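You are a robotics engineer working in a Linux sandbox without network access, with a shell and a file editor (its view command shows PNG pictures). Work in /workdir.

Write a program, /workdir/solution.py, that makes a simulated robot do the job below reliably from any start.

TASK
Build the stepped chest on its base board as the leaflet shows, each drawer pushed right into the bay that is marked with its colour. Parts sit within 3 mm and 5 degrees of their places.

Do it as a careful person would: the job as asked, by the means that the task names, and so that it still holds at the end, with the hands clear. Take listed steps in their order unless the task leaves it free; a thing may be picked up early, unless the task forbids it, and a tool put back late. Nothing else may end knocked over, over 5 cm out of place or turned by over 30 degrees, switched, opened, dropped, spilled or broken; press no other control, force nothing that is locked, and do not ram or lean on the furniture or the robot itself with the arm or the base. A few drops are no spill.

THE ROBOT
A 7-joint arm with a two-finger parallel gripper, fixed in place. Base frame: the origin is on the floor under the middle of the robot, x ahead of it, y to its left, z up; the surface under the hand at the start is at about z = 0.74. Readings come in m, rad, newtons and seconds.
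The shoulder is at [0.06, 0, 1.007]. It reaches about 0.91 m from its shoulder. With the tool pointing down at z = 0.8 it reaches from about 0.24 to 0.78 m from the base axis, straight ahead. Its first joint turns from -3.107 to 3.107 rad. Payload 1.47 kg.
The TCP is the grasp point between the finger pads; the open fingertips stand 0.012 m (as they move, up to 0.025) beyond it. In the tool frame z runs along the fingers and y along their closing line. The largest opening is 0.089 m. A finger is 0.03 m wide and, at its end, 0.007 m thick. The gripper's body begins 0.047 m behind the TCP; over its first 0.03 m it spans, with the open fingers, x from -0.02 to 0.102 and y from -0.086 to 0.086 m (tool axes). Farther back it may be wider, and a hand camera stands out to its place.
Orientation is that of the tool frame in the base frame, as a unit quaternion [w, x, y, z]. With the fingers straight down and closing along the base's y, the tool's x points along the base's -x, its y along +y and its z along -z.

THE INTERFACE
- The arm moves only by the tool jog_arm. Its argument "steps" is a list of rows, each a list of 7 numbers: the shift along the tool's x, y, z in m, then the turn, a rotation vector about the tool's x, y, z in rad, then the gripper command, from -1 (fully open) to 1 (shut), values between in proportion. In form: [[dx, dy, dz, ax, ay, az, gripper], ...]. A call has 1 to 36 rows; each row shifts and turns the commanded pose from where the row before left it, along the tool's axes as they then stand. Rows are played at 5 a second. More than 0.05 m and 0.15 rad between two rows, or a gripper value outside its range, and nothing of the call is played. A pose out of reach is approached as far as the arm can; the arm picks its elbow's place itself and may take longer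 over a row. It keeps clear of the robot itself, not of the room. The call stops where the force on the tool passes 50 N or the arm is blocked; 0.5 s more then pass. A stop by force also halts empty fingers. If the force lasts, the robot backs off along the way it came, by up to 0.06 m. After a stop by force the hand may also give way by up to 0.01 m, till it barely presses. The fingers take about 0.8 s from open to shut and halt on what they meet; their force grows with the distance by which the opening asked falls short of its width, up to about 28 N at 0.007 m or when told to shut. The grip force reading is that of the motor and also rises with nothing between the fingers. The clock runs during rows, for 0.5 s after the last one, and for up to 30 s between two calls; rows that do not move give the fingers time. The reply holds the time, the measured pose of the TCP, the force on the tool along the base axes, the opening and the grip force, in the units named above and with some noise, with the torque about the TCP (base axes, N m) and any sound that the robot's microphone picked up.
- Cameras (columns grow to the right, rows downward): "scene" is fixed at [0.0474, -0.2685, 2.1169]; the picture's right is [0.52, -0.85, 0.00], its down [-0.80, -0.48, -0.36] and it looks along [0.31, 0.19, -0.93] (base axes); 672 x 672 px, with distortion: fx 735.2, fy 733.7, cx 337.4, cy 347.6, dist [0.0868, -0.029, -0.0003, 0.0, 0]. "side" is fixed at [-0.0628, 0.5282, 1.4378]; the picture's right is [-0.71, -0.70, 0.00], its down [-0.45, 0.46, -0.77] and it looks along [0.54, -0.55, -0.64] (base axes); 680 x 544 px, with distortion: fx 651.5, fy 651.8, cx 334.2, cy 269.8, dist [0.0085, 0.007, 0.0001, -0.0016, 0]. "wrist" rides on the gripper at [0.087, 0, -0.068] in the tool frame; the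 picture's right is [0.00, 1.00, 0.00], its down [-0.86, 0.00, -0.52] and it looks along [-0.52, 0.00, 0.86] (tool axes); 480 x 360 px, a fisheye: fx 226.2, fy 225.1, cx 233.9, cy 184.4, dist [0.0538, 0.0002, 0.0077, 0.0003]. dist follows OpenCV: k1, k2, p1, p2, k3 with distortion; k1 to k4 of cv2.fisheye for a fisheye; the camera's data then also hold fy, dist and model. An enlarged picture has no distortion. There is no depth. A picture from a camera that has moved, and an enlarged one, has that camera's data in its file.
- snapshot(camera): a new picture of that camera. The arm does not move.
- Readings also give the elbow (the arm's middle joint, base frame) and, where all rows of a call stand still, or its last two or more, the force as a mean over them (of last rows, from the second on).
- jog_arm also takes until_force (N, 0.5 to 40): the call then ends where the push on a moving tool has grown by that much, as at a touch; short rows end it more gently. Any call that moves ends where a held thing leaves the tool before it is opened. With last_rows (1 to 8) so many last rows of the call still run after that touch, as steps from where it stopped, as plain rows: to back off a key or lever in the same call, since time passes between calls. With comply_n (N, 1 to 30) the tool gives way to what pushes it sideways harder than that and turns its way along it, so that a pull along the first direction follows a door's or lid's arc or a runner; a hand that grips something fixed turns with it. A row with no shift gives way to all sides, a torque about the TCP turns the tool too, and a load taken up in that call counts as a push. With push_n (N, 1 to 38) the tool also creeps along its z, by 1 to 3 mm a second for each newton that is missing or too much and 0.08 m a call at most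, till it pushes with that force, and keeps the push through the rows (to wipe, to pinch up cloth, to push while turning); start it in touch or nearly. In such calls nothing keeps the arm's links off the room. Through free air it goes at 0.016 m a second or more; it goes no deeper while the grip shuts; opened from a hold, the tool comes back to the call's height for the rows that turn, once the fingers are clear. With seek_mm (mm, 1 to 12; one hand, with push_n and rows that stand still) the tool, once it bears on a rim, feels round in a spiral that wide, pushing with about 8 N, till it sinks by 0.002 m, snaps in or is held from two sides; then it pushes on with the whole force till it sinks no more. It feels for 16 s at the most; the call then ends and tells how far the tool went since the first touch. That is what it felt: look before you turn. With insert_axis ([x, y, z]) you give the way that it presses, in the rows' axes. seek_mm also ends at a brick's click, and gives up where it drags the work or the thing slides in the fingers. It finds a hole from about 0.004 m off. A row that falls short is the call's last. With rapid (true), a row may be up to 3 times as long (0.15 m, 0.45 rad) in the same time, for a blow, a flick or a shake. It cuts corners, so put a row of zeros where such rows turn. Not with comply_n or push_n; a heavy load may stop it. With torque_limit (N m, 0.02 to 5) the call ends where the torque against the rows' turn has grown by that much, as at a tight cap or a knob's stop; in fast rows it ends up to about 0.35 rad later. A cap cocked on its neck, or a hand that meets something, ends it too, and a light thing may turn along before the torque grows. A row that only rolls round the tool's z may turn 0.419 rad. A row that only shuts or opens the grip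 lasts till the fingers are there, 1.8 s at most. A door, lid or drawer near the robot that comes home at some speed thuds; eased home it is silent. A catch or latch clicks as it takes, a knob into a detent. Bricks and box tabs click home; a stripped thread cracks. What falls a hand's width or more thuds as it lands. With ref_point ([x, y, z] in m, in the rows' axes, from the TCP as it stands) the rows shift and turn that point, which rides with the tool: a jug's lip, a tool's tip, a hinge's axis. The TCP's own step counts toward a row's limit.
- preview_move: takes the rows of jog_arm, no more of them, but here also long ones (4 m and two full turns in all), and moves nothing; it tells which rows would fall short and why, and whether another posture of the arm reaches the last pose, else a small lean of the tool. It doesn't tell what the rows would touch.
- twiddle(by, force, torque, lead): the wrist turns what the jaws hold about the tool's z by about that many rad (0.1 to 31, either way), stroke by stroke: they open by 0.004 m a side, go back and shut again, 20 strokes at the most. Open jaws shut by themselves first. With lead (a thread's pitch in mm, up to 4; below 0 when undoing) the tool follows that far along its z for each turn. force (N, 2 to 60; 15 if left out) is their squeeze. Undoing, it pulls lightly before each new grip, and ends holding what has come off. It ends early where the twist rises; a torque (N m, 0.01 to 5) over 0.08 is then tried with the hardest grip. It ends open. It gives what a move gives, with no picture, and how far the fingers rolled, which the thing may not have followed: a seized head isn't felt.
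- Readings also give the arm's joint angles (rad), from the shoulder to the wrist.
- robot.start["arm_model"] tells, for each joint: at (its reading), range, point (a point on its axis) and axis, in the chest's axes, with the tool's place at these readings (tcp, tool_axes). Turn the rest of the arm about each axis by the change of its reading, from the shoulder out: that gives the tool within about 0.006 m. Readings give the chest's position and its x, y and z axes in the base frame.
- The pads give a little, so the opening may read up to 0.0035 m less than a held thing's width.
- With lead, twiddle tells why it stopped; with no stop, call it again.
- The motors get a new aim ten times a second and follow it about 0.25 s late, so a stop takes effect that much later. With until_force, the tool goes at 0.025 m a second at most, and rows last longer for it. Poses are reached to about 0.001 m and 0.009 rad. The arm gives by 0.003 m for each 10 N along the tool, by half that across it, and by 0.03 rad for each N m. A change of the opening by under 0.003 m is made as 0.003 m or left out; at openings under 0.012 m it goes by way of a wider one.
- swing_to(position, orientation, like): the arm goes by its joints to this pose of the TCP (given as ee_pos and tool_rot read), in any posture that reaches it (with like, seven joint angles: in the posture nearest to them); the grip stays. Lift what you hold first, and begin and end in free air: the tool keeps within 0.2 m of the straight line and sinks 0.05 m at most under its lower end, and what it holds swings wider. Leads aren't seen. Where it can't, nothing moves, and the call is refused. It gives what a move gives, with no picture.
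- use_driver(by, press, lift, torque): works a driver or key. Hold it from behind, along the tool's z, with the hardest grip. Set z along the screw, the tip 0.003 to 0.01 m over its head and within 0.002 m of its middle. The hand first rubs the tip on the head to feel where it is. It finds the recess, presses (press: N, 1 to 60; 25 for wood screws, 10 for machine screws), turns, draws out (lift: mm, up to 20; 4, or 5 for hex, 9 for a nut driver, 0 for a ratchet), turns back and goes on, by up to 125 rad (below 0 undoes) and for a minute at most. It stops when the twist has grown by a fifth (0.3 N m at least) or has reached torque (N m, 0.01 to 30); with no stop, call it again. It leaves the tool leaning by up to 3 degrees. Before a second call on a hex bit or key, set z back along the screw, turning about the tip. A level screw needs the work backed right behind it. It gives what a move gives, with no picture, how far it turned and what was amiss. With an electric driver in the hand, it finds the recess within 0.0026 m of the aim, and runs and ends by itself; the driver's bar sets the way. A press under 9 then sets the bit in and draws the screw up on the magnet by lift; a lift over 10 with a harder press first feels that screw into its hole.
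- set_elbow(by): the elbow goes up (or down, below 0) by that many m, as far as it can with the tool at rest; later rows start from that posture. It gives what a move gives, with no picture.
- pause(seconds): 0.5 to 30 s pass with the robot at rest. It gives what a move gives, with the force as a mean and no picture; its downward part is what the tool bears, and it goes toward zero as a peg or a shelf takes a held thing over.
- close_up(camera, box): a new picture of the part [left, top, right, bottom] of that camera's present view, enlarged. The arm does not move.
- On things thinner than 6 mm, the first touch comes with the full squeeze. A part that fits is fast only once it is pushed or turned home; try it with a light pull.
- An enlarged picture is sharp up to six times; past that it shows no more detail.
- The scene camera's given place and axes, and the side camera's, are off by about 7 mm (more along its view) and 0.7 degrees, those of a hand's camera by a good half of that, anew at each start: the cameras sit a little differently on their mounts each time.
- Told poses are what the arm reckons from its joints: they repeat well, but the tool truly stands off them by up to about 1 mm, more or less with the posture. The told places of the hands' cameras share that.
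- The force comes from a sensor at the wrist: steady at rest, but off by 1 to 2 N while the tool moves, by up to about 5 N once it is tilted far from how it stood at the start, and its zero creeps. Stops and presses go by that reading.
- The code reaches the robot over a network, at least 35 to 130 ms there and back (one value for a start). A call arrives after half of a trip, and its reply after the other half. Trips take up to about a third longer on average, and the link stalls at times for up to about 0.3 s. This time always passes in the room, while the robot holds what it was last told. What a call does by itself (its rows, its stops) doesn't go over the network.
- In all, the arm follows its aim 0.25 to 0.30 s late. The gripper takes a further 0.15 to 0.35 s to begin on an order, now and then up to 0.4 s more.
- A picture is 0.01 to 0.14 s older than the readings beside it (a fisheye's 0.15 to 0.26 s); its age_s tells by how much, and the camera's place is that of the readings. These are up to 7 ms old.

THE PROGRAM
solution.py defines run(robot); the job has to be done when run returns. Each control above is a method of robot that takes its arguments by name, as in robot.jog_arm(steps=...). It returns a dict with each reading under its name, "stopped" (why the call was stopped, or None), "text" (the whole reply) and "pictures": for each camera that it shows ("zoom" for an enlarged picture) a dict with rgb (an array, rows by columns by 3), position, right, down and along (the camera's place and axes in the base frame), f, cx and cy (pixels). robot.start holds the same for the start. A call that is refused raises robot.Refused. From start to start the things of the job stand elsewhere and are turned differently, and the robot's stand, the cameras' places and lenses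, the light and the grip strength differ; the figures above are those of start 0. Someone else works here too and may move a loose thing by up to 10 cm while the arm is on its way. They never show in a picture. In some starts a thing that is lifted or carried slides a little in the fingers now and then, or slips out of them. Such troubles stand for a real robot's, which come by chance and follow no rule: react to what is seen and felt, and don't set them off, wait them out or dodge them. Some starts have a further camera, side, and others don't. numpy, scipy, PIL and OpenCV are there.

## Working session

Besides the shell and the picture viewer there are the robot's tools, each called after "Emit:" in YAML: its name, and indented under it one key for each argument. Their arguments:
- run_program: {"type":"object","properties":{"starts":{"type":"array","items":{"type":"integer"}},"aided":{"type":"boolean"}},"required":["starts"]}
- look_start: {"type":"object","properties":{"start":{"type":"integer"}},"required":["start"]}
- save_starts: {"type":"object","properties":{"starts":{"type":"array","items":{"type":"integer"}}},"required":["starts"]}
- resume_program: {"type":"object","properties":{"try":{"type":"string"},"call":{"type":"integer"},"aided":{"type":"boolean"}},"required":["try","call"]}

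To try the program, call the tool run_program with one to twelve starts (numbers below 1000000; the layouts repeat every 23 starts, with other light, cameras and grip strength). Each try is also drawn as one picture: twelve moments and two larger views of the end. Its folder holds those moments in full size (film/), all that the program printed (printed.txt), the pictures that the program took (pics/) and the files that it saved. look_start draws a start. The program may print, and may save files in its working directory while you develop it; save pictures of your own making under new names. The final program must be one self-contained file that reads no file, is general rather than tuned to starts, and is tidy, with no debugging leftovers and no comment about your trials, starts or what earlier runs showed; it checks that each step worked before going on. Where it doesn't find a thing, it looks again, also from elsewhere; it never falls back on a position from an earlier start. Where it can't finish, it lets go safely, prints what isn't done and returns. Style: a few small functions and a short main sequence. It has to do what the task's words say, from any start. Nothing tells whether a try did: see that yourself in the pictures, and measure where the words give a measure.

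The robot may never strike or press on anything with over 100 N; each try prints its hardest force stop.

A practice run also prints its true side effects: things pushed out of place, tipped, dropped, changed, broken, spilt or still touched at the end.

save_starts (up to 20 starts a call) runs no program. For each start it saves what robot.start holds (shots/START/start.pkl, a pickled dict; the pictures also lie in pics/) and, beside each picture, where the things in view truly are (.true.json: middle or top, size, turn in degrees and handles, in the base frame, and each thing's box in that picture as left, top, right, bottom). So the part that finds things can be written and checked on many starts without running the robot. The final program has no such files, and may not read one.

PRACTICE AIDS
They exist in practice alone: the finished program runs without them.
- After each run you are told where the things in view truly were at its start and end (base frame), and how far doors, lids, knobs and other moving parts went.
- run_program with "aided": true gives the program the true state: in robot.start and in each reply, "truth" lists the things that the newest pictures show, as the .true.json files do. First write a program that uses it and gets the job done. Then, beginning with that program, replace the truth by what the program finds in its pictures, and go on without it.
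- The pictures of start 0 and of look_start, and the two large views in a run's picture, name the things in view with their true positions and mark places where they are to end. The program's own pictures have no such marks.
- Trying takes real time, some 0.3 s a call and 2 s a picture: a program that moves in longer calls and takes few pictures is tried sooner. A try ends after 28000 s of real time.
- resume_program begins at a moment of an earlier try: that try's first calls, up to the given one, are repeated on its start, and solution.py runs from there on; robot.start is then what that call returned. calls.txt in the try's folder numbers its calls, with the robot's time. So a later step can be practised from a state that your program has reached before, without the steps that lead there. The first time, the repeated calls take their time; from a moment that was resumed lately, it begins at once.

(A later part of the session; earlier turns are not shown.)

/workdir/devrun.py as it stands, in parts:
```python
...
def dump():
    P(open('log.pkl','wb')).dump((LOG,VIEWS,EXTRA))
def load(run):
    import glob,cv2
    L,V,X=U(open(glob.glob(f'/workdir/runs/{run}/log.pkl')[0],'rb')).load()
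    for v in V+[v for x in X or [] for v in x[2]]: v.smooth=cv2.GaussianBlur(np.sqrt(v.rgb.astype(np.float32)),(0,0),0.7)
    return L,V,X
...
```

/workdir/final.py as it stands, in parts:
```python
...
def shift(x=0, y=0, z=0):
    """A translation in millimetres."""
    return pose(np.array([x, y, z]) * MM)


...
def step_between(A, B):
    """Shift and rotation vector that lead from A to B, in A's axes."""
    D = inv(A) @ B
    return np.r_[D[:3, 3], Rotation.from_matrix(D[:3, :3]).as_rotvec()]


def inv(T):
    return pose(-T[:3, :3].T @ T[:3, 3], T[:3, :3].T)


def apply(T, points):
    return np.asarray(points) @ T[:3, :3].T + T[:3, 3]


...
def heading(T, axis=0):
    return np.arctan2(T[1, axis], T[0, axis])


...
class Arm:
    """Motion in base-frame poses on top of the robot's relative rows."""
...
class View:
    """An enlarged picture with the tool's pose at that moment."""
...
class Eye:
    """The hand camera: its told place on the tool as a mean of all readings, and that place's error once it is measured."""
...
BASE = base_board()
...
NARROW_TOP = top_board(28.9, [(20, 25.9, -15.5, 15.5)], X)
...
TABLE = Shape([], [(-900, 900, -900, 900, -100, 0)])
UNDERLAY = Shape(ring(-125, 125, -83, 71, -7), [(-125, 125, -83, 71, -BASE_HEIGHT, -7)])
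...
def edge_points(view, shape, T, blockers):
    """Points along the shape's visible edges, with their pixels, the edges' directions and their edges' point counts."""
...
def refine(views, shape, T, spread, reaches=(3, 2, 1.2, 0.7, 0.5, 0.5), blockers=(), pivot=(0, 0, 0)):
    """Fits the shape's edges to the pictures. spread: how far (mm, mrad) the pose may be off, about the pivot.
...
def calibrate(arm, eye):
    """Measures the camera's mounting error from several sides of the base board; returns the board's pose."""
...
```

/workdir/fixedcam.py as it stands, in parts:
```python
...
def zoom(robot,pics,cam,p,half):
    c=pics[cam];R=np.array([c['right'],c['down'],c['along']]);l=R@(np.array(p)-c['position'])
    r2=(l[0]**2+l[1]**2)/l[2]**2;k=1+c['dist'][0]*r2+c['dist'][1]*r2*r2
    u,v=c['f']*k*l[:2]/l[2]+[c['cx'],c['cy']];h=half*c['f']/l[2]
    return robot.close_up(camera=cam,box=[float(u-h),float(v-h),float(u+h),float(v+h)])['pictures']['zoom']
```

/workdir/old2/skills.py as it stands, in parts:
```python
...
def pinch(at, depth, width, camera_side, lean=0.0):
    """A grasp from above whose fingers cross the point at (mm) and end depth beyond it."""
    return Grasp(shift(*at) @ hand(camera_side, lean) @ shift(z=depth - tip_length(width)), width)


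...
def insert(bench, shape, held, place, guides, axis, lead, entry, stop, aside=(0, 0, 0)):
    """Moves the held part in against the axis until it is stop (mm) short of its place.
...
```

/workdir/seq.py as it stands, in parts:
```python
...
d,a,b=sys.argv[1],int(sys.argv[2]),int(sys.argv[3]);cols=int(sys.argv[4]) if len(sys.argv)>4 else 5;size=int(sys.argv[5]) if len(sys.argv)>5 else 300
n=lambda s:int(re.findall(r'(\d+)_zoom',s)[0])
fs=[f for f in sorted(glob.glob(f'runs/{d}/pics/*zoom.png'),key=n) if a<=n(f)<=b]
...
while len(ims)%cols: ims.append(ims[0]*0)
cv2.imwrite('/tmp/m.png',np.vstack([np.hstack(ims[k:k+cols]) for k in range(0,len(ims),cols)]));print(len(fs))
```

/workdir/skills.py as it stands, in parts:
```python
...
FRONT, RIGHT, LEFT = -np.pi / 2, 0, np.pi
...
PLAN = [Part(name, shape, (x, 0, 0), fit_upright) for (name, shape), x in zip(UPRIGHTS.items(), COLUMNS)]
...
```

View /tmp/a.png

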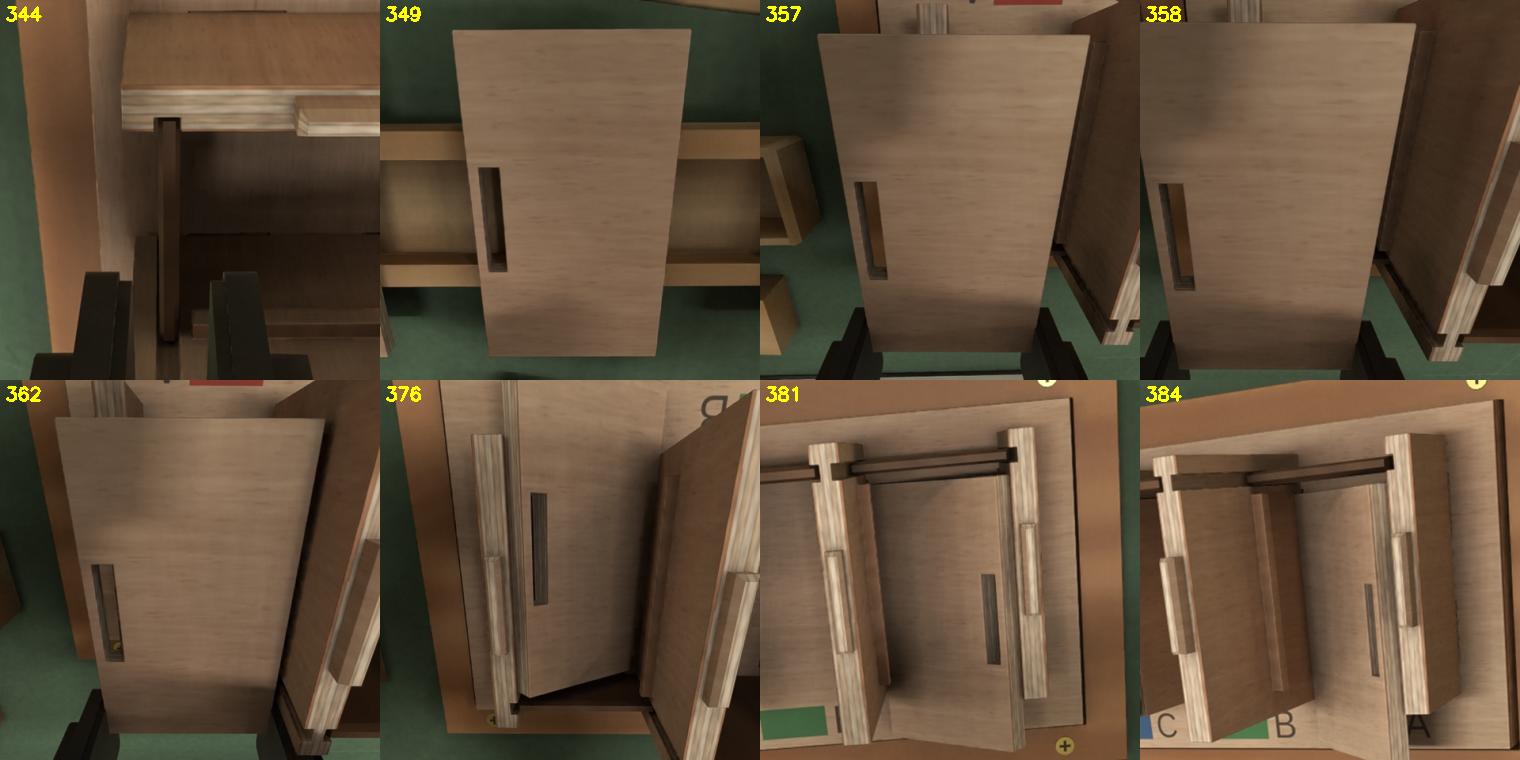

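View /tmp/b.png

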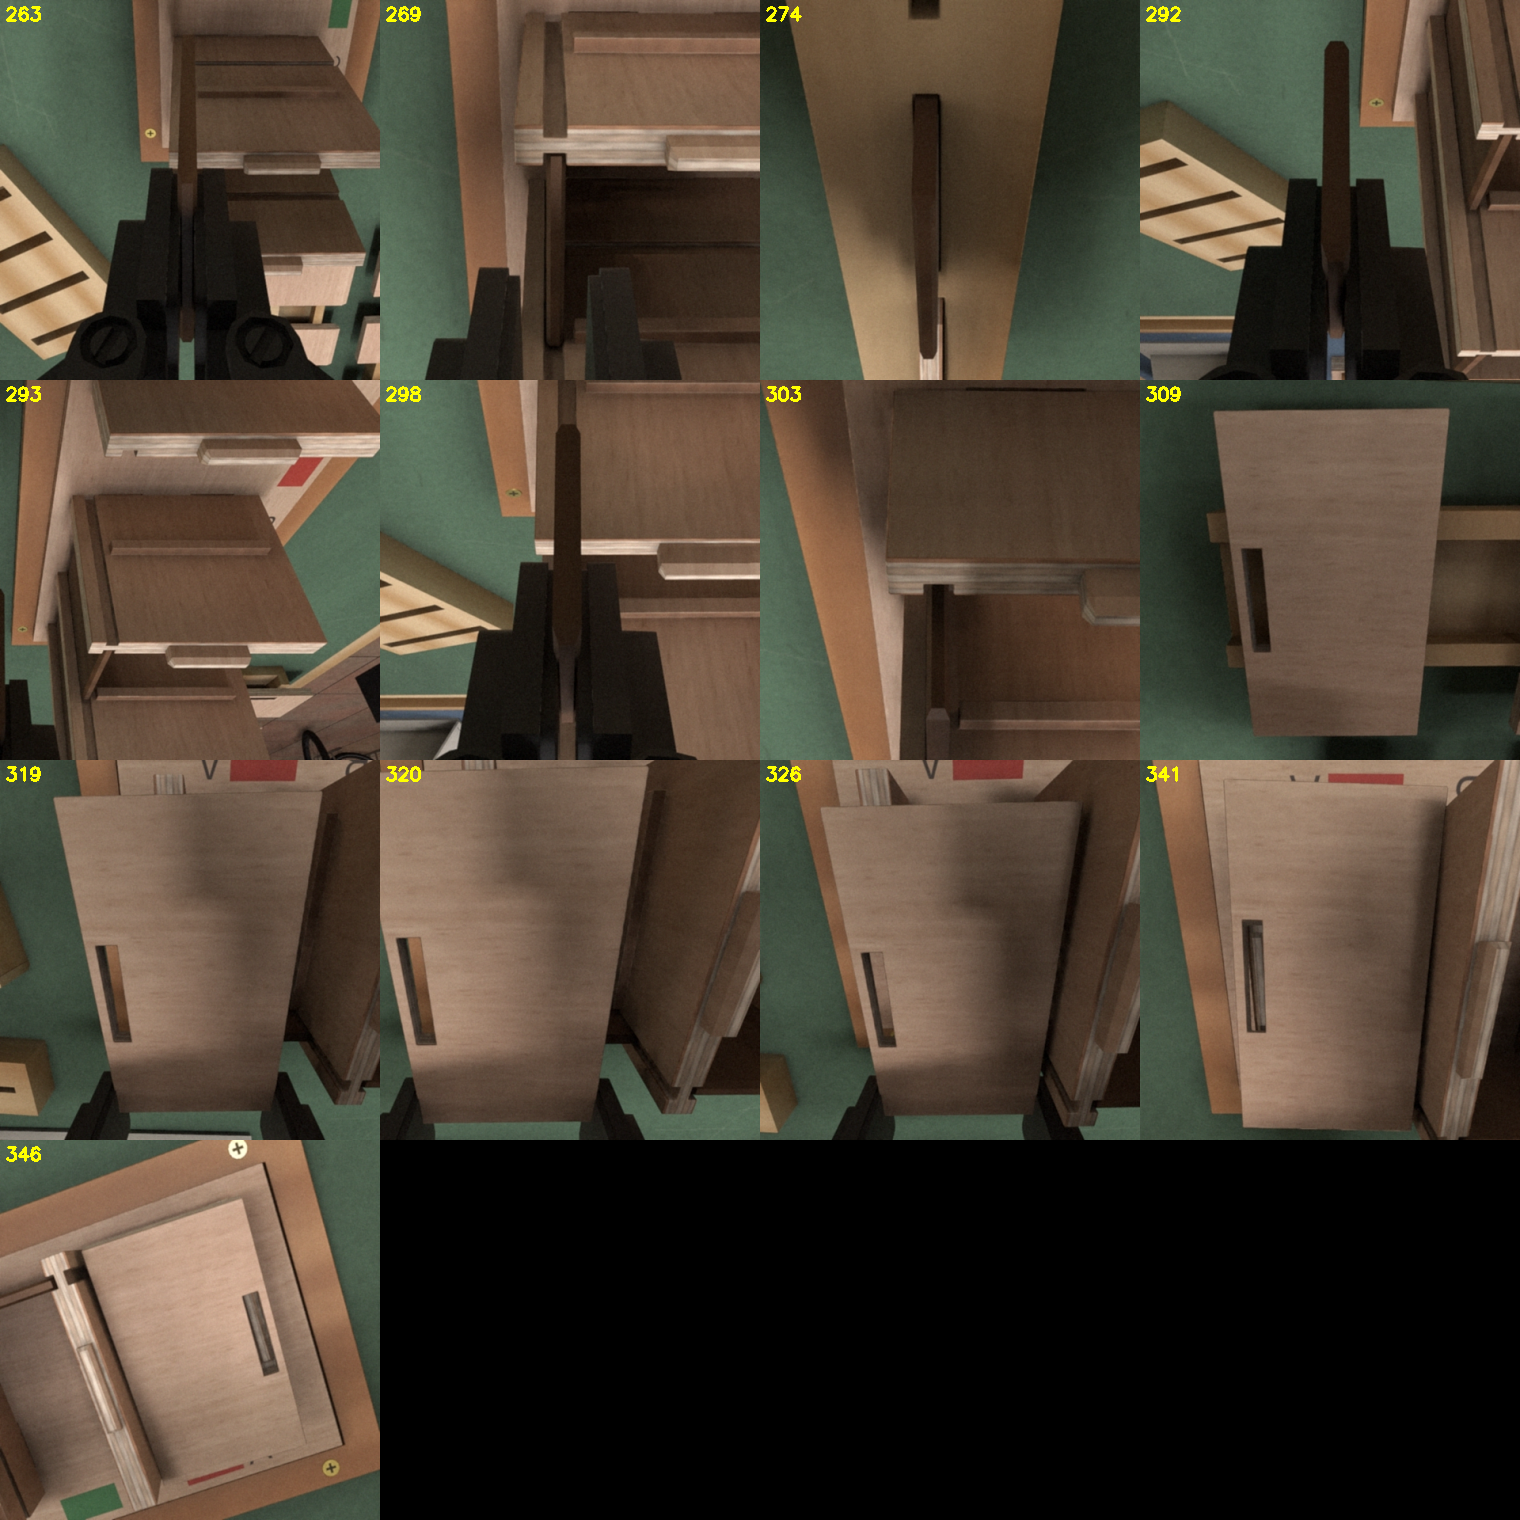

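```bash
cd /workdir; cat vision.py; cat runs/070_start63/pics/362_zoom.json | head -c 700
```

```text
from core import *


# ---------------------------------------------------------------- shapes (mm; x right, y to the back, z up)

def ring(x0, x1, y0, y1, z):
    corners = [(x0, y0, z), (x1, y0, z), (x1, y1, z), (x0, y1, z)]
    return [(corners[k], corners[(k + 1) % 4]) for k in range(4)]


def posts(xs, ys, z0, z1):
    return [((x, y, z0), (x, y, z1)) for x in xs for y in ys]


def along_y(xs, y0, y1, zs):
    return [((x, y0, z), (x, y1, z)) for x in xs for z in zs]


def along_x(x0, x1, ys, zs):
    return [((x0, y, z), (x1, y, z)) for y in ys for z in zs]


class Shape:
    """edges: what is fitted to pictures; blocks: what hides and obstructs; plan: the light and dark patches seen
    from above, at plan_z; rest: its height over the mat where it is kept; twins: the axes about which half a turn
    changes nothing; handles: each block and axis across which the fingers can hold it."""

    def __init__(self, edges, blocks, plan=(), plan_z=0, rest=0, twins=(), handles=()):
        self.edges = np.array(edges, float).reshape(-1, 2, 3) * MM
        self.blocks = np.array(blocks, float).reshape(-1, 3, 2) * MM
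        self.plan, self.plan_z, self.rest, self.twins, self.handles = plan, plan_z, rest, twins, handles
        self.size = self.blocks[..., 1].max(0) / MM
        self.corners = box_corners(np.c_[self.blocks[..., 0].min(0), self.blocks[..., 1].max(0)])
        self.middle, extent = self.corners.mean(0), np.ptp(self.corners, axis=0)
        self.core = (self.middle[:, None] + np.outer(np.maximum(extent / 2 - 12.5 * MM, MM), (-1, 1)))[None]

    def turned(self, T, axes):
        """The pose T, and T after half a turn about each of these axes through the middle."""
        return [T] + [T @ pose(self.middle) @ turn(*np.eye(3)[axis] * np.pi) @ pose(-self.middle) for axis in axes]

    def alike(self, T):
        return self.turned(T, self.twins)


X, Y, Z = range(3)
SIDES = np.r_[np.eye(3), -np.eye(3)]
COLUMNS = (-85.5, -28.5, 28.5, 85.5)
BAYS = (-57, 0, 57)
FLOORS = (0, 44.3, 88.3)
ROOFS = (126, 82, 38)
BASE_HEIGHT = 18
MARKS = [(x - 18.9, x + 6.9, -62, -50.1) for x in BAYS]


def base_board():
    holes = [(x - 4.8, x + 4.8, y - 10.3, y + 10.3) for x in COLUMNS for y in (-22, 22)]
    outline = (-107.9, 107.9, -65.9, 53.9)
    edges = [edge for box in holes + MARKS + [outline] for edge in ring(*box, 0)]
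    return Shape(edges, [(*outline, -BASE_HEIGHT, 0)], [(*outline, 1)] + [(*box, -1) for box in holes + MARKS],
                 rest=BASE_HEIGHT)


def upright(height, sides, ledge):
    """sides: for each face with a panel groove (-1 left, 1 right) the heights of its shelf grooves."""
    edges = along_y((-4.3, 4.3), -45, 34, [height]) + along_x(-4.2, 4.2, (-45, 45), [height])
    edges += along_y((-4.3, 4.3), 40, 45, [height]) + posts((-4.3, 4.3), (-45, 45), 0, height)
    edges += along_x(-4.5, 4.5, [-45], [0])
    for side, grooves in sides.items():
        edges += along_y([1.7 * side], 35, 39.6, [height]) + along_x(1.7 * side, 4.2 * side, (35, 39.6), [height])
        edges += along_y([4.5 * side], -45, 34, [z + rise for z in grooves for rise in (0, 6.6)])
        edges += along_x(1.5 * side, 4.5 * side, [-45], [z + rise for z in grooves for rise in (0, 6.6)])
        edges += posts([4.5 * side], (35, 39.6), 0, height)
    ledge_heights = (height - 44, height - 50) if ledge else ()
    edges += along_y([8.5], -35, 34, ledge_heights) + along_x(4.5, 8.5, [-35], ledge_heights)
    edges += along_x(-2.6, 2.6, (-15, 15), [height])
    for y0, y1 in ((-45, -32), (-12, 12), (32, 45)):
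        edges += along_y((-4.5, 4.5), y0, y1, [0])
    edges += posts((-4.5, 4.5), (-32, -12, 12, 32), -9, 0) + posts((-2.6, 2.6), (-15, 15), height, height + 5)
    edges += along_y((-3, 3), -29, -15, [-12]) + along_y((-3, 3), 15, 29, [-12])
    edges += along_y((-1.5, 1.5), -13, 13, [height + 7.5])
    blocks = [(-4.4, 4.4, -45, 45, 0, height), (-2.7, 2.7, -15, 15, height, height + 7.5)]
    blocks += [(-4.4, 4.4, y - 10, y + 10, -12, 0) for y in (-22, 22)]
    blocks += [(4.5, 8.5, -35, 34, height - 50, height - 44)] * ledge
    return Shape(edges, blocks, rest=18.3, handles=((0, X), (0, Z), (1, Y), (2, Y), (3, Y)))


def back_panel(height, rest):
    low, high = 2.8, height - 2.8
    edges = ring(-25.4, 25.4, -1.2, 1.2, height) + ring(-25.4, 25.4, -1.2, 1.2, 0)
    edges += posts((-26.2, 26.2), (-2, 2), low, high) + along_x(-26.2, 26.2, (-2, 2), (low, high))
    edges += [((26.2 * x, 2 * y, start), (25.4 * x, 1.2 * y, end))
              for x in (-1, 1) for y in (-1, 1) for start, end in ((low, 0), (high, height))]
    blocks = [(-26.2, 26.2, -2, 2, low, high), (-25.8, 25.8, -1.6, 1.6, 0, height)]
    return Shape(edges, blocks, rest=rest, twins=(X, Y, Z), handles=((0, X), (0, Y), (1, Z)))


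def crest_strip():
    arch = [(-30, 0), (-30, 13), (-20, 20), (-7, 23), (7, 23), (20, 20), (30, 13), (30, 0)]
    edges = [((a[0], y, a[1]), (b[0], y, b[1])) for a, b in zip(arch, arch[1:]) for y in (-3, 3)]
    edges += along_y((-30, 30), -3, 3, (0, 13)) + along_y((-20, 20), -3, 3, [20])
    edges += along_x(-30, -15, (-3, 3), [0]) + along_x(15, 30, (-3, 3), [0])
    edges += posts((-15, 15), (-3, 3), -5, 0) + along_x(-13.7, 13.7, (-1.8, 1.8), [-7.5])
    blocks = [(-30, 30, -3, 3, 0, 13), (-20, 20, -3, 3, 0, 20), (-7, 7, -3, 3, -7.5, 23), (-15, 15, -3, 3, -7.5, 0)]
    blocks += [(-x, x, -3, 3, 0, z) for x, z in ((27.5, 15.5), (25, 17.2), (22.5, 19), (16, 21.3), (11.5, 22.4))]
    return Shape(edges, blocks, rest=22, twins=(Z,), handles=((0, X), (1, Y), (2, Z), (3, X)))


def top_board(half, slots, twin):
    outline = (-half, half, -46.9, 46.9)
    edges = [edge for box in [outline] + slots for z in (8, 0) for edge in ring(*box, z)]
    return Shape(edges, [(*outline, 0, 8)], [(*outline, 1)] + [(*box, -1) for box in slots], 8, 20.3,
                 twins=(twin,), handles=((0, X), (0, Z)))


def shelf_board():
    edges = along_y((-26.4, 26.4), -35.5, 35.5, (6, 0)) + along_x(-25, 25, (-39.5, 39.5), (4.8, 1.2))
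    blocks = [(-26.4, 26.4, -35.5, 35.5, 0, 6), (-25.2, 25.2, -39.5, 39.5, 1.2, 4.8)]
    return Shape(edges, blocks, [(-26.4, 26.4, -39, 39, 1)], 6, 20.4, (X, Y, Z), ((0, X), (1, Y), (0, Z)))


def drawer_box():
    edges = ring(-23.3, 23.3, 0, 5.8, 36.9) + posts((-23.3, 23.3), (0, 5.8), 0, 36.9) + along_x(-23.3, 23.3, (0, 5.8), [0])
    edges += along_y((-23.3, 23.3, -19.5, 19.5), 7, 72, [31]) + along_y((-23.3, 23.3), 7, 72, [0])
    edges += along_x(-19.5, 19.5, [72.8], [31]) + along_x(-20, 20, [78.3], (2, 29.3))
    edges += posts((-21.3, 21.3), [78.3], 2, 29.3)
    blocks = [(-23.3, 23.3, 0, 5.8, 0, 36.9), (-23.3, 23.3, 0, 75, 0, 31), (-21.3, 21.3, 0, 78.3, 2, 29.3),
              (-6.5, 6.5, -14, 0, 12, 25)]
    return Shape(edges, blocks, [(-23.3, 23.3, 6, 78, 1), (-19.5, 19.5, 6, 72.8, -1)], 31,
                 handles=((1, X), (2, Y), (1, Z)))


def rails(half):
    ridges = [(-half, half, y, y + 8) for y in (-24, 16)]
    edges = ring(*ridges[0], 20) + ring(*ridges[1], 20) + ring(-half, half, -24, 24, 0)
    blocks = [(*ridge, 0, 20) for ridge in ridges] + [(-half, half, -24, 24, 0, 10)]
    return Shape(edges, blocks, [(-half, half, -24, 24, 1)], 20, twins=(Z,))


def rack(half_length, half_depth, height, walls):
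    outline = (-half_length, half_length, -half_depth, half_depth)
    edges = ring(*outline, height) + ring(*outline, 0)
    return Shape(edges, [(*wall, 0, height) for wall in walls], [(*outline, 1)], height, twins=(Z,))


BASE = base_board()
UPRIGHTS = {"tall end upright": upright(126, {1: (38, 82)}, False),
            "tall inner upright": upright(126, {-1: (38, 82), 1: (38,)}, True),
            "medium upright": upright(82, {-1: (38,), 1: ()}, True), "short upright": upright(38, {-1: ()}, False)}
PANELS = {"tall back panel": back_panel(125.7, 3.7), "medium back panel": back_panel(81.7, 5.7),
          "short back panel": back_panel(37.7, 15.7)}
CREST = crest_strip()
NARROW_TOP = top_board(28.9, [(20, 25.9, -15.5, 15.5)], X)
WIDE_TOP = top_board(34.4, [(25.5, 31.4, -15.4, 15.4), (-31.4, -25.5, -15.4, 15.4), (-15.3, 15.3, 24.7, 31.3)], Y)
SHELF = shelf_board()
DRAWER = drawer_box()
UPRIGHT_RACK = rack(100, 54, 24, [(max(x - 19.5, -100), min(x + 19.5, 100), -54, 54) for x in range(-100, 101, 50)]
                    + [(-100, 100, -54, -46), (-100, 100, 46, 54)])
PANEL_RACK = rack(143, 22, 28, [(-143, 143, -22, -3), (-143, 143, 3, 22)]
                  + [(x - 3, x + 3, -3, 3) for x in range(-140, 141, 70)])
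TOP_RAILS, SHELF_RAILS = rails(135), rails(125)
TABLE = Shape([], [(-900, 900, -900, 900, -100, 0)])
UNDERLAY = Shape(ring(-125, 125, -83, 71, -7), [(-125, 125, -83, 71, -BASE_HEIGHT, -7)])
LEAFLET = Shape([], [(-216, 216, -8, 10, 0, 300), (-140, 140, 0, 150, -60, 300)], [(-210, 210, 0, 120, 1)], twins=(Z,))


# ---------------------------------------------------------------- finding and fitting

def search(views, shape, floor, centre, extent, count=1, grain=1.5 * MM):
    """The best places, as (score, pose), where the shape's plan shows within extent of centre."""
    height = floor + (shape.rest + shape.plan_z) * MM
    corner = np.asarray(centre[:2]) - extent
    size = tuple(int(n) for n in 2 * np.asarray(extent) * np.ones(2) / grain)
    to_base = np.array([[grain, 0, corner[0]], [0, grain, corner[1]], [0, 0, height], [0, 0, 1]])
    field, weight = np.zeros(size[::-1] + (2,), np.float32), np.zeros(size[::-1], np.float32)
    for view in views:
        lens = np.array([[view.f, 0, view.centre[0]], [0, view.f, view.centre[1]], [0, 0, 1]])
        warp = lens @ inv(view.camera)[:3] @ to_base
        flat, seen = (cv2.warpPerspective(image, warp, size, flags=cv2.INTER_LINEAR | cv2.WARP_INVERSE_MAP)
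                      for image in (view.smooth[..., 0].copy(), view.clear()))
        seen = cv2.erode((seen > 0.99).astype(np.float32), np.ones((7, 7), np.uint8))
        slope = np.dstack(np.gradient(cv2.GaussianBlur(flat, (0, 0), 0.8)))[..., ::-1]
        field += slope * (seen / np.sqrt((slope ** 2).sum(-1) + 0.3 ** 2))[..., None]
        weight += seen
    field /= np.maximum(weight, 1)[..., None]
    light = -(np.gradient(field[..., 0], axis=1) + np.gradient(field[..., 1], axis=0))
    reach = int(np.linalg.norm(shape.corners[:, :2], axis=1).max() / grain) + 3
    grid = np.dstack(np.meshgrid(*[np.arange(-reach, reach + 1) * grain / MM] * 2))
    rim = sum(2 * (x1 - x0 + y1 - y0) for x0, x1, y0, y1, _ in shape.plan) * MM / grain
    best, yaws = np.zeros_like(light), np.zeros_like(light)
    for yaw in np.arange(-np.pi, 0 if Z in shape.twins else np.pi, 2.0 / reach):
        x, y = np.moveaxis(grid @ turn(z=yaw)[:2, :2], -1, 0)
        mask = sum(sign * np.clip(np.minimum(x - x0, x1 - x) * MM / grain + 0.5, 0, 1)
                   * np.clip(np.minimum(y - y0, y1 - y) * MM / grain + 0.5, 0, 1) for x0, x1, y0, y1, sign in shape.plan)
        score = cv2.filter2D(light, -1, np.minimum(mask, 1).astype(np.float32) / rim, borderType=cv2.BORDER_CONSTANT)
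        yaws[score > best] = yaw
        best = np.maximum(best, score)
    found = []
    for _ in range(count):
        row, column = np.unravel_index(best.argmax(), best.shape)
        place = [*(corner + np.array([column, row]) * grain), floor + shape.rest * MM]
        found.append((float(best[row, column]), pose(place) @ turn(z=yaws[row, column])))
        cv2.circle(best, (int(column), int(row)), int(20 * MM / grain), 0, -1)
    return found


def hidden(points, camera, blockers):
    """Which base-frame points lie behind one of the (pose, blocks) as seen from the camera's place."""
    behind = np.zeros(len(points), bool)
    for T, blocks in blockers:
        start = apply(inv(T), points)[:, None]
        ray = apply(inv(T), camera) - start + 1e-9
        low, high = (blocks[..., 0] + 0.45 * MM - start) / ray, (blocks[..., 1] - 0.45 * MM - start) / ray
        enter, leave = np.minimum(low, high).max(-1), np.maximum(low, high).min(-1)
        behind |= ((leave > enter) & (leave > 0) & (enter < 1)).any(1)
    return behind


def edge_points(view, shape, T, blockers):
    """Points along the shape's visible edges, with their pixels, the edges' directions and their edges' point counts."""
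    ends = view.pixels(apply(T, shape.edges))
    lengths = np.linalg.norm(ends[:, 1] - ends[:, 0], axis=1)
    counts = np.clip(lengths // 7 + (lengths > 5), 0, 60).astype(int)
    edge = np.repeat(np.arange(len(counts)), counts)
    share = np.concatenate([(np.arange(n) + 1) / (n + 1) for n in counts])[:, None]
    points = shape.edges[edge, 0] * (1 - share) + shape.edges[edge, 1] * share
    placed = apply(T, points)
    pixels = view.pixels(placed)
    run = view.pixels(placed + (shape.edges[edge, 1] - shape.edges[edge, 0]) @ T[:3, :3].T * 0.01) - pixels
    run /= np.linalg.norm(run, axis=1, keepdims=True) + 1e-9
    keep = view.inside(pixels) & ~hidden(placed, view.camera[:3, 3], [(T, shape.blocks), view.fingers(), *blockers])
    points, pixels, run, edge = points[keep], pixels[keep], run[keep], edge[keep]
    gap = pixels[:, None] - pixels
    across = abs(gap[..., 0] * run[:, 1] - gap[..., 1] * run[:, 0])
    crowded = (across < 3) & ((gap ** 2).sum(-1) < 64) & (abs(run @ run.T) > 0.9) & (edge[:, None] > edge)
    keep = ~crowded.any(1)
    return points[keep], pixels[keep], run[keep], np.bincount(edge[keep], minlength=1)[edge[keep]]


def nearest_edge(view, pixels, run, reach):
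    """Offset (px) to the clearest edge across each pixel, and that edge's strength.
    Blur spreads the light side of an edge over the dark one, which is allowed for."""
    normal = run[:, ::-1] * [-1, 1]
    across = np.arange(-np.ceil(reach.max()) - 1, np.ceil(reach.max()) + 1.1, 0.5)
    spots = (pixels[:, None, None] + normal[:, None, None] * across[:, None, None]
             + run[:, None, None] * np.arange(-3, 4)[:, None])
    profile = sample(view.smooth, spots).mean(2)
    slope = np.linalg.norm(profile[:, 2:] - profile[:, :-2], axis=-1)
    before, here, after, across = slope[:, :-2], slope[:, 1:-1], slope[:, 2:], across[2:-2]
    peaks = here * (here > before) * (here >= after) * (abs(across) <= reach[:, None])
    pick = np.arange(len(pixels)), (peaks * np.exp(-0.5 * (across / reach[:, None]) ** 2)).argmax(1)
    bend = np.minimum(before - 2 * here + after, -1e-6)[pick]
    offset, strength = across[pick[1]] + np.clip(0.25 * (before - after)[pick] / bend, -0.5, 0.5), peaks[pick]
    blur = np.clip(np.median((-0.25 * strength / bend)[strength >= np.median(strength)]) - 0.7, 0, 1.2)
    level = profile.sum(-1) + 1
    rise = ((level[:, 3:-1] - level[:, 1:-3]) / level[:, 2:-2])[pick]
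    return offset + np.clip(2.5 * blur * rise, -0.8, 0.8), strength, normal


def refine(views, shape, T, spread, reaches=(3, 2, 1.2, 0.7, 0.5, 0.5), blockers=(), pivot=(0, 0, 0)):
    """Fits the shape's edges to the pictures. spread: how far (mm, mrad) the pose may be off, about the pivot.
    Returns the pose and the share of its visible edges that the pictures bear out."""
    start, step, support = T @ pose(pivot), np.zeros(6), 0.0
    for reach in reaches:
        slopes, misses, strengths, counts = [], [], [], []
        for view in views:
            points, pixels, run, count = edge_points(view, shape, T, blockers)
            if len(points):
                to_camera = inv(view.camera) @ T
                scale = view.f / apply(to_camera, points)[:, 2] * MM
                offset, strength, normal = nearest_edge(view, pixels, run, np.maximum(reach * scale, 1.5))
                push = np.c_[normal, -(normal * (pixels - view.centre)).sum(1) / view.f] @ to_camera[:3, :3]
                slopes.append(np.c_[push, np.cross(points - pivot, push)])
                misses.append(offset / scale)
                strengths.append(strength)
                counts.append(count)
        if sum(map(len, misses)) < 12:
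            return T, 0.0
        J, miss, strength, count = map(np.concatenate, (slopes, misses, strengths, counts))
        change, stiffness = np.zeros(6), np.diag(1 / np.square(spread))
        worth = 1 / (0.25 ** 2 + count * 0.15 ** 2)
        for width in np.array([1, 0.5, 0.3, 0.3, 0.3]) * reach:
            left = miss - J @ change
            weight = worth * np.minimum(strength / 0.5, 1) ** 2 / (1 + (left / width) ** 2) ** 2
            change = np.linalg.solve((J.T * weight) @ J + stiffness, (J.T * weight) @ miss - stiffness @ step)
        step += change
        T = start @ step_pose(step * MM) @ inv(pose(pivot))
        support = float(np.average((strength > 0.15) & (abs(miss - J @ change) < 0.7 * reach), weights=worth))
    return T, support


def evidence(view, shape, T, blockers):
    """How clearly the picture shows the shape's edges: a sum over them, so that hiding faint edges gains nothing."""
    _, pixels, run, count = edge_points(view, shape, T, blockers)
    if len(pixels) < 12:
        return -np.inf
    offset, strength, _ = nearest_edge(view, pixels, run, np.full(len(pixels), 2))
    return ((np.minimum(strength, 1) * np.exp(-(offset / 1.5) ** 2) - 0.3) / (0.5 + count)).sum()


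def best_of(fits):
    return max(fits, key=lambda fit: fit[1])


FREE = (20, 20, 20, 50, 50, 100)
FLAT = (10, 10, 0.1, 0.5, 0.5, 100)


def find_base(arm, eye):
    """A first pose of the base board from high above, with the picture."""
    for y in (0, 0.25, -0.25):
        with suppress(Trouble):
            arm.travel(eye.viewpoint([0.52, y, 0.74], 0.47, hand(0, -0.42), 0.42))
        view = eye.look([[x, y + side, 0.74] for x in (0.3, 0.75) for side in (-0.27, 0, 0.27)], 0)
        T = search([view], BASE, 0.74, (0.52, y), 0.3)[0][1]
        T, support = refine([view], BASE, T, FREE, (6, 4, 3, 2, 1.2, 1.2))
        if support > 0.7:
            return T, view
    raise Trouble("the base board was not found")


def calibrate(arm, eye):
    """Measures the camera's mounting error from several sides of the base board; returns the board's pose."""
    base, view = find_base(arm, eye)
    sights = [(view, view.pixels(apply(base, BASE.edges[:, 0])))]
    stands = [(-1.6, 0.2, 0.35, -110), (-1.6, -0.5, 0.6, 110), (0, -0.5, 0.45, -130), (0, -0.5, 0.45, 130),
              (0, 0.2, 0.3, 0), (1.6, -0.5, 0.6, -110), (1.6, 0.2, 0.35, 110)]
    for side, lean, angle, aside in stands:
        level = hand(heading(base) + np.pi / 2 + side, lean)
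        arm.move(eye.viewpoint(base[:3, 3], 0.28, level, angle) @ shift(y=aside), rest=2)
        view = eye.look(apply(base, BASE.corners), 18)
        T = search([view], BASE, base[2, 3] - BASE_HEIGHT * MM, base[:2, 3], 0.16, grain=2 * MM)[0][1]
        T, support = refine([view], BASE, T, FREE, (6, 4, 3, 2, 1.2, 0.7, 0.5, 0.5))
        if support > 0.7:
            sights.append((view, view.pixels(apply(T, BASE.edges[:, 0]))))
    if len(sights) < 5:
        raise Trouble("the base board could not be measured")

    def level_base(x):
        return pose(base[:3, 3] + x[6:9] * MM) @ turn(z=heading(base) + x[9] * MM)

    def misses(x):
        points = apply(level_base(x), BASE.edges[:, 0])
        return np.concatenate([(view.pixels(points, view.told @ step_pose(x[:6] * MM)) - seen).ravel() * 270 / view.f
                               for view, seen in sights])
    x = least_squares(misses, np.zeros(10), loss="soft_l1", f_scale=0.3).x
    eye.error = step_pose(x[:6] * MM)
    return level_base(x)


def survey(arm, eye, base, offset=0.0):
    """Pictures of the whole bench from three places high above it."""
    views, floor = [], base[2, 3] - BASE_HEIGHT * MM
    sides = np.array([0.32, 0, -0.32]) * (1 if arm.pose[1, 3] > base[1, 3] else -1)
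    for y in base[1, 3] + sides + offset:
        x = base[0, 3] - 0.04
        with suppress(Trouble):
            arm.travel(eye.viewpoint([x, y, floor], 0.47, hand(0, -0.42), 0.42))
        for near, far in ((-0.2, 0.2), (0.08, 0.52)):
            views.append(eye.look([[x + a, y + b, floor] for a in (near, far) for b in (-0.25, 0, 0.25)], 0))
    return views


def colours(views, points):
    """For each view the shares of red, green and blue (per cent) at base-frame points; NaN where it does not show them."""
    shares = []
    for view in views:
        pixels = view.pixels(points)
        rgb = sample(view.smooth, pixels) ** 2
        shown = view.inside(pixels) & (sample(view.clear(), pixels) > 0.99)
        shares.append(np.where(shown[..., None], 100 * rgb / (rgb.sum(-1, keepdims=True) + 1e-6), np.nan))
    return np.array(shares)


def colour_along(views, T, start, end):
    """The usual colour along a line given in T's axes (mm)."""
    shares = colours(views, apply(T, np.linspace(start, end, 9) * MM)).reshape(-1, 3)
    shares = shares[~np.isnan(shares[:, 0])]
    return np.median(shares, axis=0) if len(shares) else np.zeros(3)


def is_bare(shares):
    """Where some view shows the prevailing colour, which is the mat's."""
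    return (np.linalg.norm(shares - np.nanmedian(shares.reshape(-1, 3), axis=0), axis=-1) < 4).any(0)


def free_spots(views, base):
    """Points on the bench with bare mat all round them."""
    grid = np.dstack(np.meshgrid(np.arange(-500, 500, 5), np.arange(-250, 200, 5), -BASE_HEIGHT))
    points = apply(base, grid * MM)
    bare = cv2.morphologyEx(is_bare(colours(views, points)).astype(np.uint8), cv2.MORPH_CLOSE, np.ones((3, 3), np.uint8))
    room = cv2.distanceTransform(np.pad(bare, 1), cv2.DIST_L2, 5)[1:-1, 1:-1] * 5
    return list(points[::8, ::8][room[::8, ::8] > 45])
{"position": [0.4913, -0.0438, 0.8968], "right": [-0.0068, 1.0, 0.0002], "down": [0.8555, 0.0058, 0.5177], "along": [0.5177, 0.0038, -0.8555], "f": 399.1, "cx": 236.2, "cy": 337.8, "age_s": 0.2}
```

```bash
cd /workdir; sed -n 120,183p hunt.py; nproc; ls runs/070_start63/pics | head -8
```

```text
        k = scores.argmax()
        guesses.append((scores[k], poses[k]))
        scores[:-1][abs(outlines - outlines[k]).max(1) < 6 * MM] = 0
    return guesses


def odd_patches(views, point, floor, known):
    """Where something unknown covers the mat near the point: frames with x along each patch, and its length (mm)."""
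    steps = np.arange(-150, 151, 2) * MM
    grid = np.dstack(np.broadcast_arrays(point[0] + steps, point[1] + steps[:, None], floor + 3 * MM))
    shares = colours(views, grid)
    for share, view in zip(shares, views):
        share[hidden(grid.reshape(-1, 3), view.camera[:3, 3], known).reshape(grid.shape[:2])] = np.nan
    odd = ~is_bare(shares) & (np.isfinite(shares[..., 0]).sum(0) > 1)
    odd = cv2.morphologyEx(odd.astype(np.uint8), cv2.MORPH_OPEN, np.ones((2, 2), np.uint8))
    outlines = cv2.findContours(odd, cv2.RETR_EXTERNAL, cv2.CHAIN_APPROX_SIMPLE)[0]
    for outline in sorted(outlines, key=cv2.contourArea, reverse=True)[:3]:
        middle, size, angle = cv2.minAreaRect(outline)
        frame = pose([*grid[0, 0, :2] + (np.array(middle) - 0.5) * 2 * MM, floor])
        yield frame @ turn(z=np.radians(angle + 90 * (size[1] > size[0]))), 2 * max(size)


def resting(shape, side):
    """The shape with that side (0 to 5) down, its middle over the origin and its longer way along x."""
    R = pose(rotation=Rotation.align_vectors([0, 0, -1], SIDES[side])[0].as_matrix())
    R = turn(z=np.pi / 2 * np.ptp(apply(R, shape.corners), axis=0)[:2].argmax()) @ R
    return pose(-np.r_[apply(R, shape.middle)[:2], apply(R, shape.corners)[:, 2].min()]) @ R


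def resting_guesses(patches, shape):
    """Poses that rest the shape on one of its sides on a patch of about its length."""
    for (frame, length), side, yaw in product(patches, range(6), (0, np.pi)):
        if abs(np.ptp(apply(resting(shape, side), shape.corners)[:, 0]) / MM - length) < 30:
            yield 0.5, frame @ turn(z=yaw) @ resting(shape, side)


def best_fit(views, shape, guesses, known, reaches):
    """Of the weighted guesses the one that the pictures bear out best, fitted, and its support.
    It counts against a pose that it floats, sinks into something or is mostly hidden."""
    best, obstacles, tenon = (0, None, 0), boxes(known), max(7.5, -shape.corners[:, Z].min() / MM)
    for weight, T in guesses:
        T, support = refine(views, shape, T, (4, 4, 4, 80, 80, 80), reaches, known, shape.middle)
        floating, sunk = gap(boxes([(T, shape.blocks)]), obstacles), -gap(boxes([(T, shape.core)]), obstacles)
        support -= max(0, floating - 3) / 25 + max(0, sunk - 0.5, -floating - tenon - 0.5) / 12
        if weight * support > best[0]:
            shown, whole = (sum(len(edge_points(view, shape, T, solids)[0]) for view in views) for solids in (known, []))
            support -= 1.5 * max(0, 0.35 - shown / max(whole, 1))
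        DEBUG.append((weight, support, (floating, sunk), T))  # DEBUG
        if weight * support > best[0]:
            best = weight * support, T, support
    return best[1:]
DEBUG=[]  # DEBUG


def look_around(arm, eye, point, extent):
    """Pictures of the space within extent (mm) of a point, from above and from four sides."""
    slants = [(turn(aside, ahead) @ hand(0, -0.3), 0.3) for aside, ahead in ((0, 0.1), (0.45, 0.1), (0, 0.5), (-0.45, 0.1))]
    views = []
    for attitude, angle in slants + [(hand(np.pi), 0.5)]:
        T = eye.viewpoint(point, 0.38, turn(z=np.arctan2(point[1], point[0])) @ attitude, angle)
        with suppress(Trouble):
            arm.travel(pose([*arm.overhead(T)[:2, 3], 1.07], T[:3, :3]))
            views.append(eye.look(point + box_corners(np.outer(extent, (-1, 1))) * MM, 0))
    return views
2
000_scene.json
000_scene.png
000_side.json
000_side.png
000_wrist.json
000_wrist.png
005_zoom.json
005_zoom.png
```

Emit:
save_starts:
  starts: [61,33,35,37,53,55,59,63,64,65,66,68]

```text
shots/61: start.pkl, pics/000_scene.true.json, pics/000_wrist.true.json, pics/000_side.true.json
shots/33: start.pkl, pics/000_scene.true.json, pics/000_wrist.true.json, pics/000_side.true.json
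shots/35: start.pkl, pics/000_scene.true.json, pics/000_wrist.true.json, pics/000_side.true.json
shots/37: start.pkl, pics/000_scene.true.json, pics/000_wrist.true.json, pics/000_side.true.json
shots/53: start.pkl, pics/000_scene.true.json, pics/000_wrist.true.json, pics/000_side.true.json
shots/55: start.pkl, pics/000_scene.true.json, pics/000_wrist.true.json, pics/000_side.true.json
shots/59: start.pkl, pics/000_scene.true.json, pics/000_wrist.true.json, pics/000_side.true.json
shots/63: start.pkl, pics/000_scene.true.json, pics/000_wrist.true.json, pics/000_side.true.json
shots/64: start.pkl, pics/000_scene.true.json, pics/000_wrist.true.json, pics/000_side.true.json
shots/65: start.pkl, pics/000_scene.true.json, pics/000_wrist.true.json, pics/000_side.true.json
shots/66: start.pkl, pics/000_scene.true.json, pics/000_wrist.true.json, pics/000_side.true.json
shots/68: start.pkl, pics/000_scene.true.json, pics/000_wrist.true.json, pics/000_side.true.json
```

```bash
cd /workdir; cat > off.py <<'EOF'
"""offline: a finished unaided run's calibration and pictures.  R=Run('070_start63'); R.view(n,opening)"""
import glob,re,json,pickle,os,sys
sys.path.insert(0,'/workdir')
import numpy as np,cv2
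from skills import *
np.set_printoptions(suppress=True,precision=1,linewidth=200)
class Run:
    def __init__(s,run):
        s.run=run;k=int(run.split('start')[1]);s.start=pickle.load(open(f'/workdir/shots/{k}/start.pkl','rb'))
        s.ns=sorted(int(re.findall(r'(\d+)_zoom',f)[0]) for f in glob.glob(f'/workdir/runs/{run}/pics/*zoom.png'))
        class R: start=s.start;Refused=ValueError
        s.arm=Arm(R);s.eye=Eye(s.arm);c=f'/tmp/cal_{run}.pkl'
        if os.path.exists(c): s.chest,s.eye.error=pickle.load(open(c,'rb'))
        else:
            it=iter(s.ns);s.arm.travel=s.arm.move=lambda *a,**k:None;s.eye.look=lambda *a:s.view(next(it))
            s.chest=calibrate(s.arm,s.eye);pickle.dump((s.chest,s.eye.error),open(c,'wb'))
    def view(s,n,opening=88.8):
        f=f'/workdir/runs/{s.run}/pics/{n:03d}_zoom';p=json.load(open(f+'.json'));p['rgb']=cv2.imread(f+'.png')[...,::-1].copy()
        s.arm.opening=opening;return View(p,s.eye)
    def place(s,k): return s.chest@shift(*PLAN[k].place)
    def solids(s,k): return [(s.chest@shift(z=-18),TABLE.blocks),(s.chest,BASE.blocks),(s.chest,UNDERLAY.blocks)]+[(s.place(j),PLAN[j].shape.blocks) for j in range(k)]
    def tool(s,n): return inv(s.chest)@s.view(n).tool
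def draw(view,items,size=500):
    im=view.rgb[...,::-1].copy();k=size/max(im.shape[:2]);im=cv2.resize(im,None,fx=k,fy=k,interpolation=cv2.INTER_CUBIC)
    for shape,T,bl,col in items:
        for p in edge_points(view,shape,T,bl)[1]: cv2.circle(im,tuple(np.rint((p+.5)*k-.5).astype(int)),1,col,-1)
    o=np.zeros((size,size,3),np.uint8);o[:im.shape[0],:im.shape[1]]=im[:size,:size];return o
def sheet(ims,cols,f='/tmp/m.png'):
    ims=list(ims)
    while len(ims)%cols: ims.append(ims[0]*0)
    cv2.imwrite(f,np.vstack([np.hstack(ims[k:k+cols]) for k in range(0,len(ims),cols)]))
EOF
cat > t87.py <<'EOF'
from off import *
ims=[]
for run,ns,k in (('070_start63',(357,358,362),7),('070_start68',(319,320,326),7)):
    R=Run(run);print(run,R.chest[:3,3]*1e3,np.degrees(heading(R.chest)))
    held=inv(pinch((0,50,8),11,57.8,FRONT).pose)
    for n in ns:
        v=R.view(n,57.8)
        T,s=refine([v],NARROW_TOP,v.tool@held,(.5,2,2,20,5,5),(3,2,1.5,1,.7,.5,.5),R.solids(k))
        print(n,'board vs place',step_between(R.place(k),T)*1e3,round(s,2),'tool',step_between(R.place(k)@inv(held),v.tool)*1e3,end=' ')
        it=[(NARROW_TOP,T,R.solids(k),(0,255,0))]
        for j in (2,3):
            bl=[(T,NARROW_TOP.blocks)]+[x for i,x in enumerate(R.solids(k)) if i!=3+j]
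            G,s=refine([v],PLAN[j].shape,R.place(j),(0.7,0.7,0.5,3,3,6),(2,1.2,.7,.5,.5),bl);it.append((PLAN[j].shape,G,bl,(0,255,255)))
            m=apply(R.place(k)@shift(0,12,12),[0,0,0]);print('| g',(apply(G@inv(R.place(j)),m)-m)@R.chest[:3,:3]*1e3,round(s,2),end=' ')
        print();ims.append(draw(v,it))
sheet(ims,3)
EOF
python3 t87.py
```

```text
070_start63 [516.3  19.  757.7] -89.99777752241184
357 board vs place [14.9 11.8 25.5  6.2 -5.  -4.9] 1.0 tool [-11.8 -15.3 -26.3   4.9  -6.9   2.8] | g [-0.2 -0.6 -0.1] 0.44 | g [-1.  -0.2  0. ] 0.0 
358 board vs place [14.8 11.8 25.5  7.  -4.8 -4.7] 1.0 tool [-11.9 -15.3 -26.3   5.   -6.9   2.8] | g [-1.7 -0.8  0.1] 0.87 | g [0. 0. 0.] 0.0 
362 board vs place [-0.5 11.5 14.4  3.3  1.7  3.9] 1.0 tool [-11.7   0.4 -15.   -1.6  -2.1  -6.1] | g [-1.6 -0.4  0.2] 0.72 | g [0.7 0.  0.1] 0.42 
070_start68 [ 566.4 -130.6  757.6] -90.06053586657151
319 board vs place [15.2 10.7 24.  -2.   0.7 -4.2] 0.76 tool [-11.3 -15.7 -24.1  -1.1  -4.1   5.2] | g [ 0.4 -0.1  0. ] 0.59 | g [-0.5  0.  -0. ] 0.89 
320 board vs place [15.2 11.  23.9 -1.2  0.8 -4.2] 0.79 tool [-11.4 -15.7 -24.2  -1.2  -4.4   5.2] | g [ 0.1 -0.7 -0.2] 0.52 | g [0. 0. 0.] 0.0 
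326 board vs place [  0.7  13.1  13.8  -8.    4.6 -21.9] 0.77 tool [-13.6  -2.2 -13.7  -5.    3.1  22.7] | g [-0.2  0.  -0.1] 0.73 | g [-0.8 -0.3 -0.1] 1.0 
```

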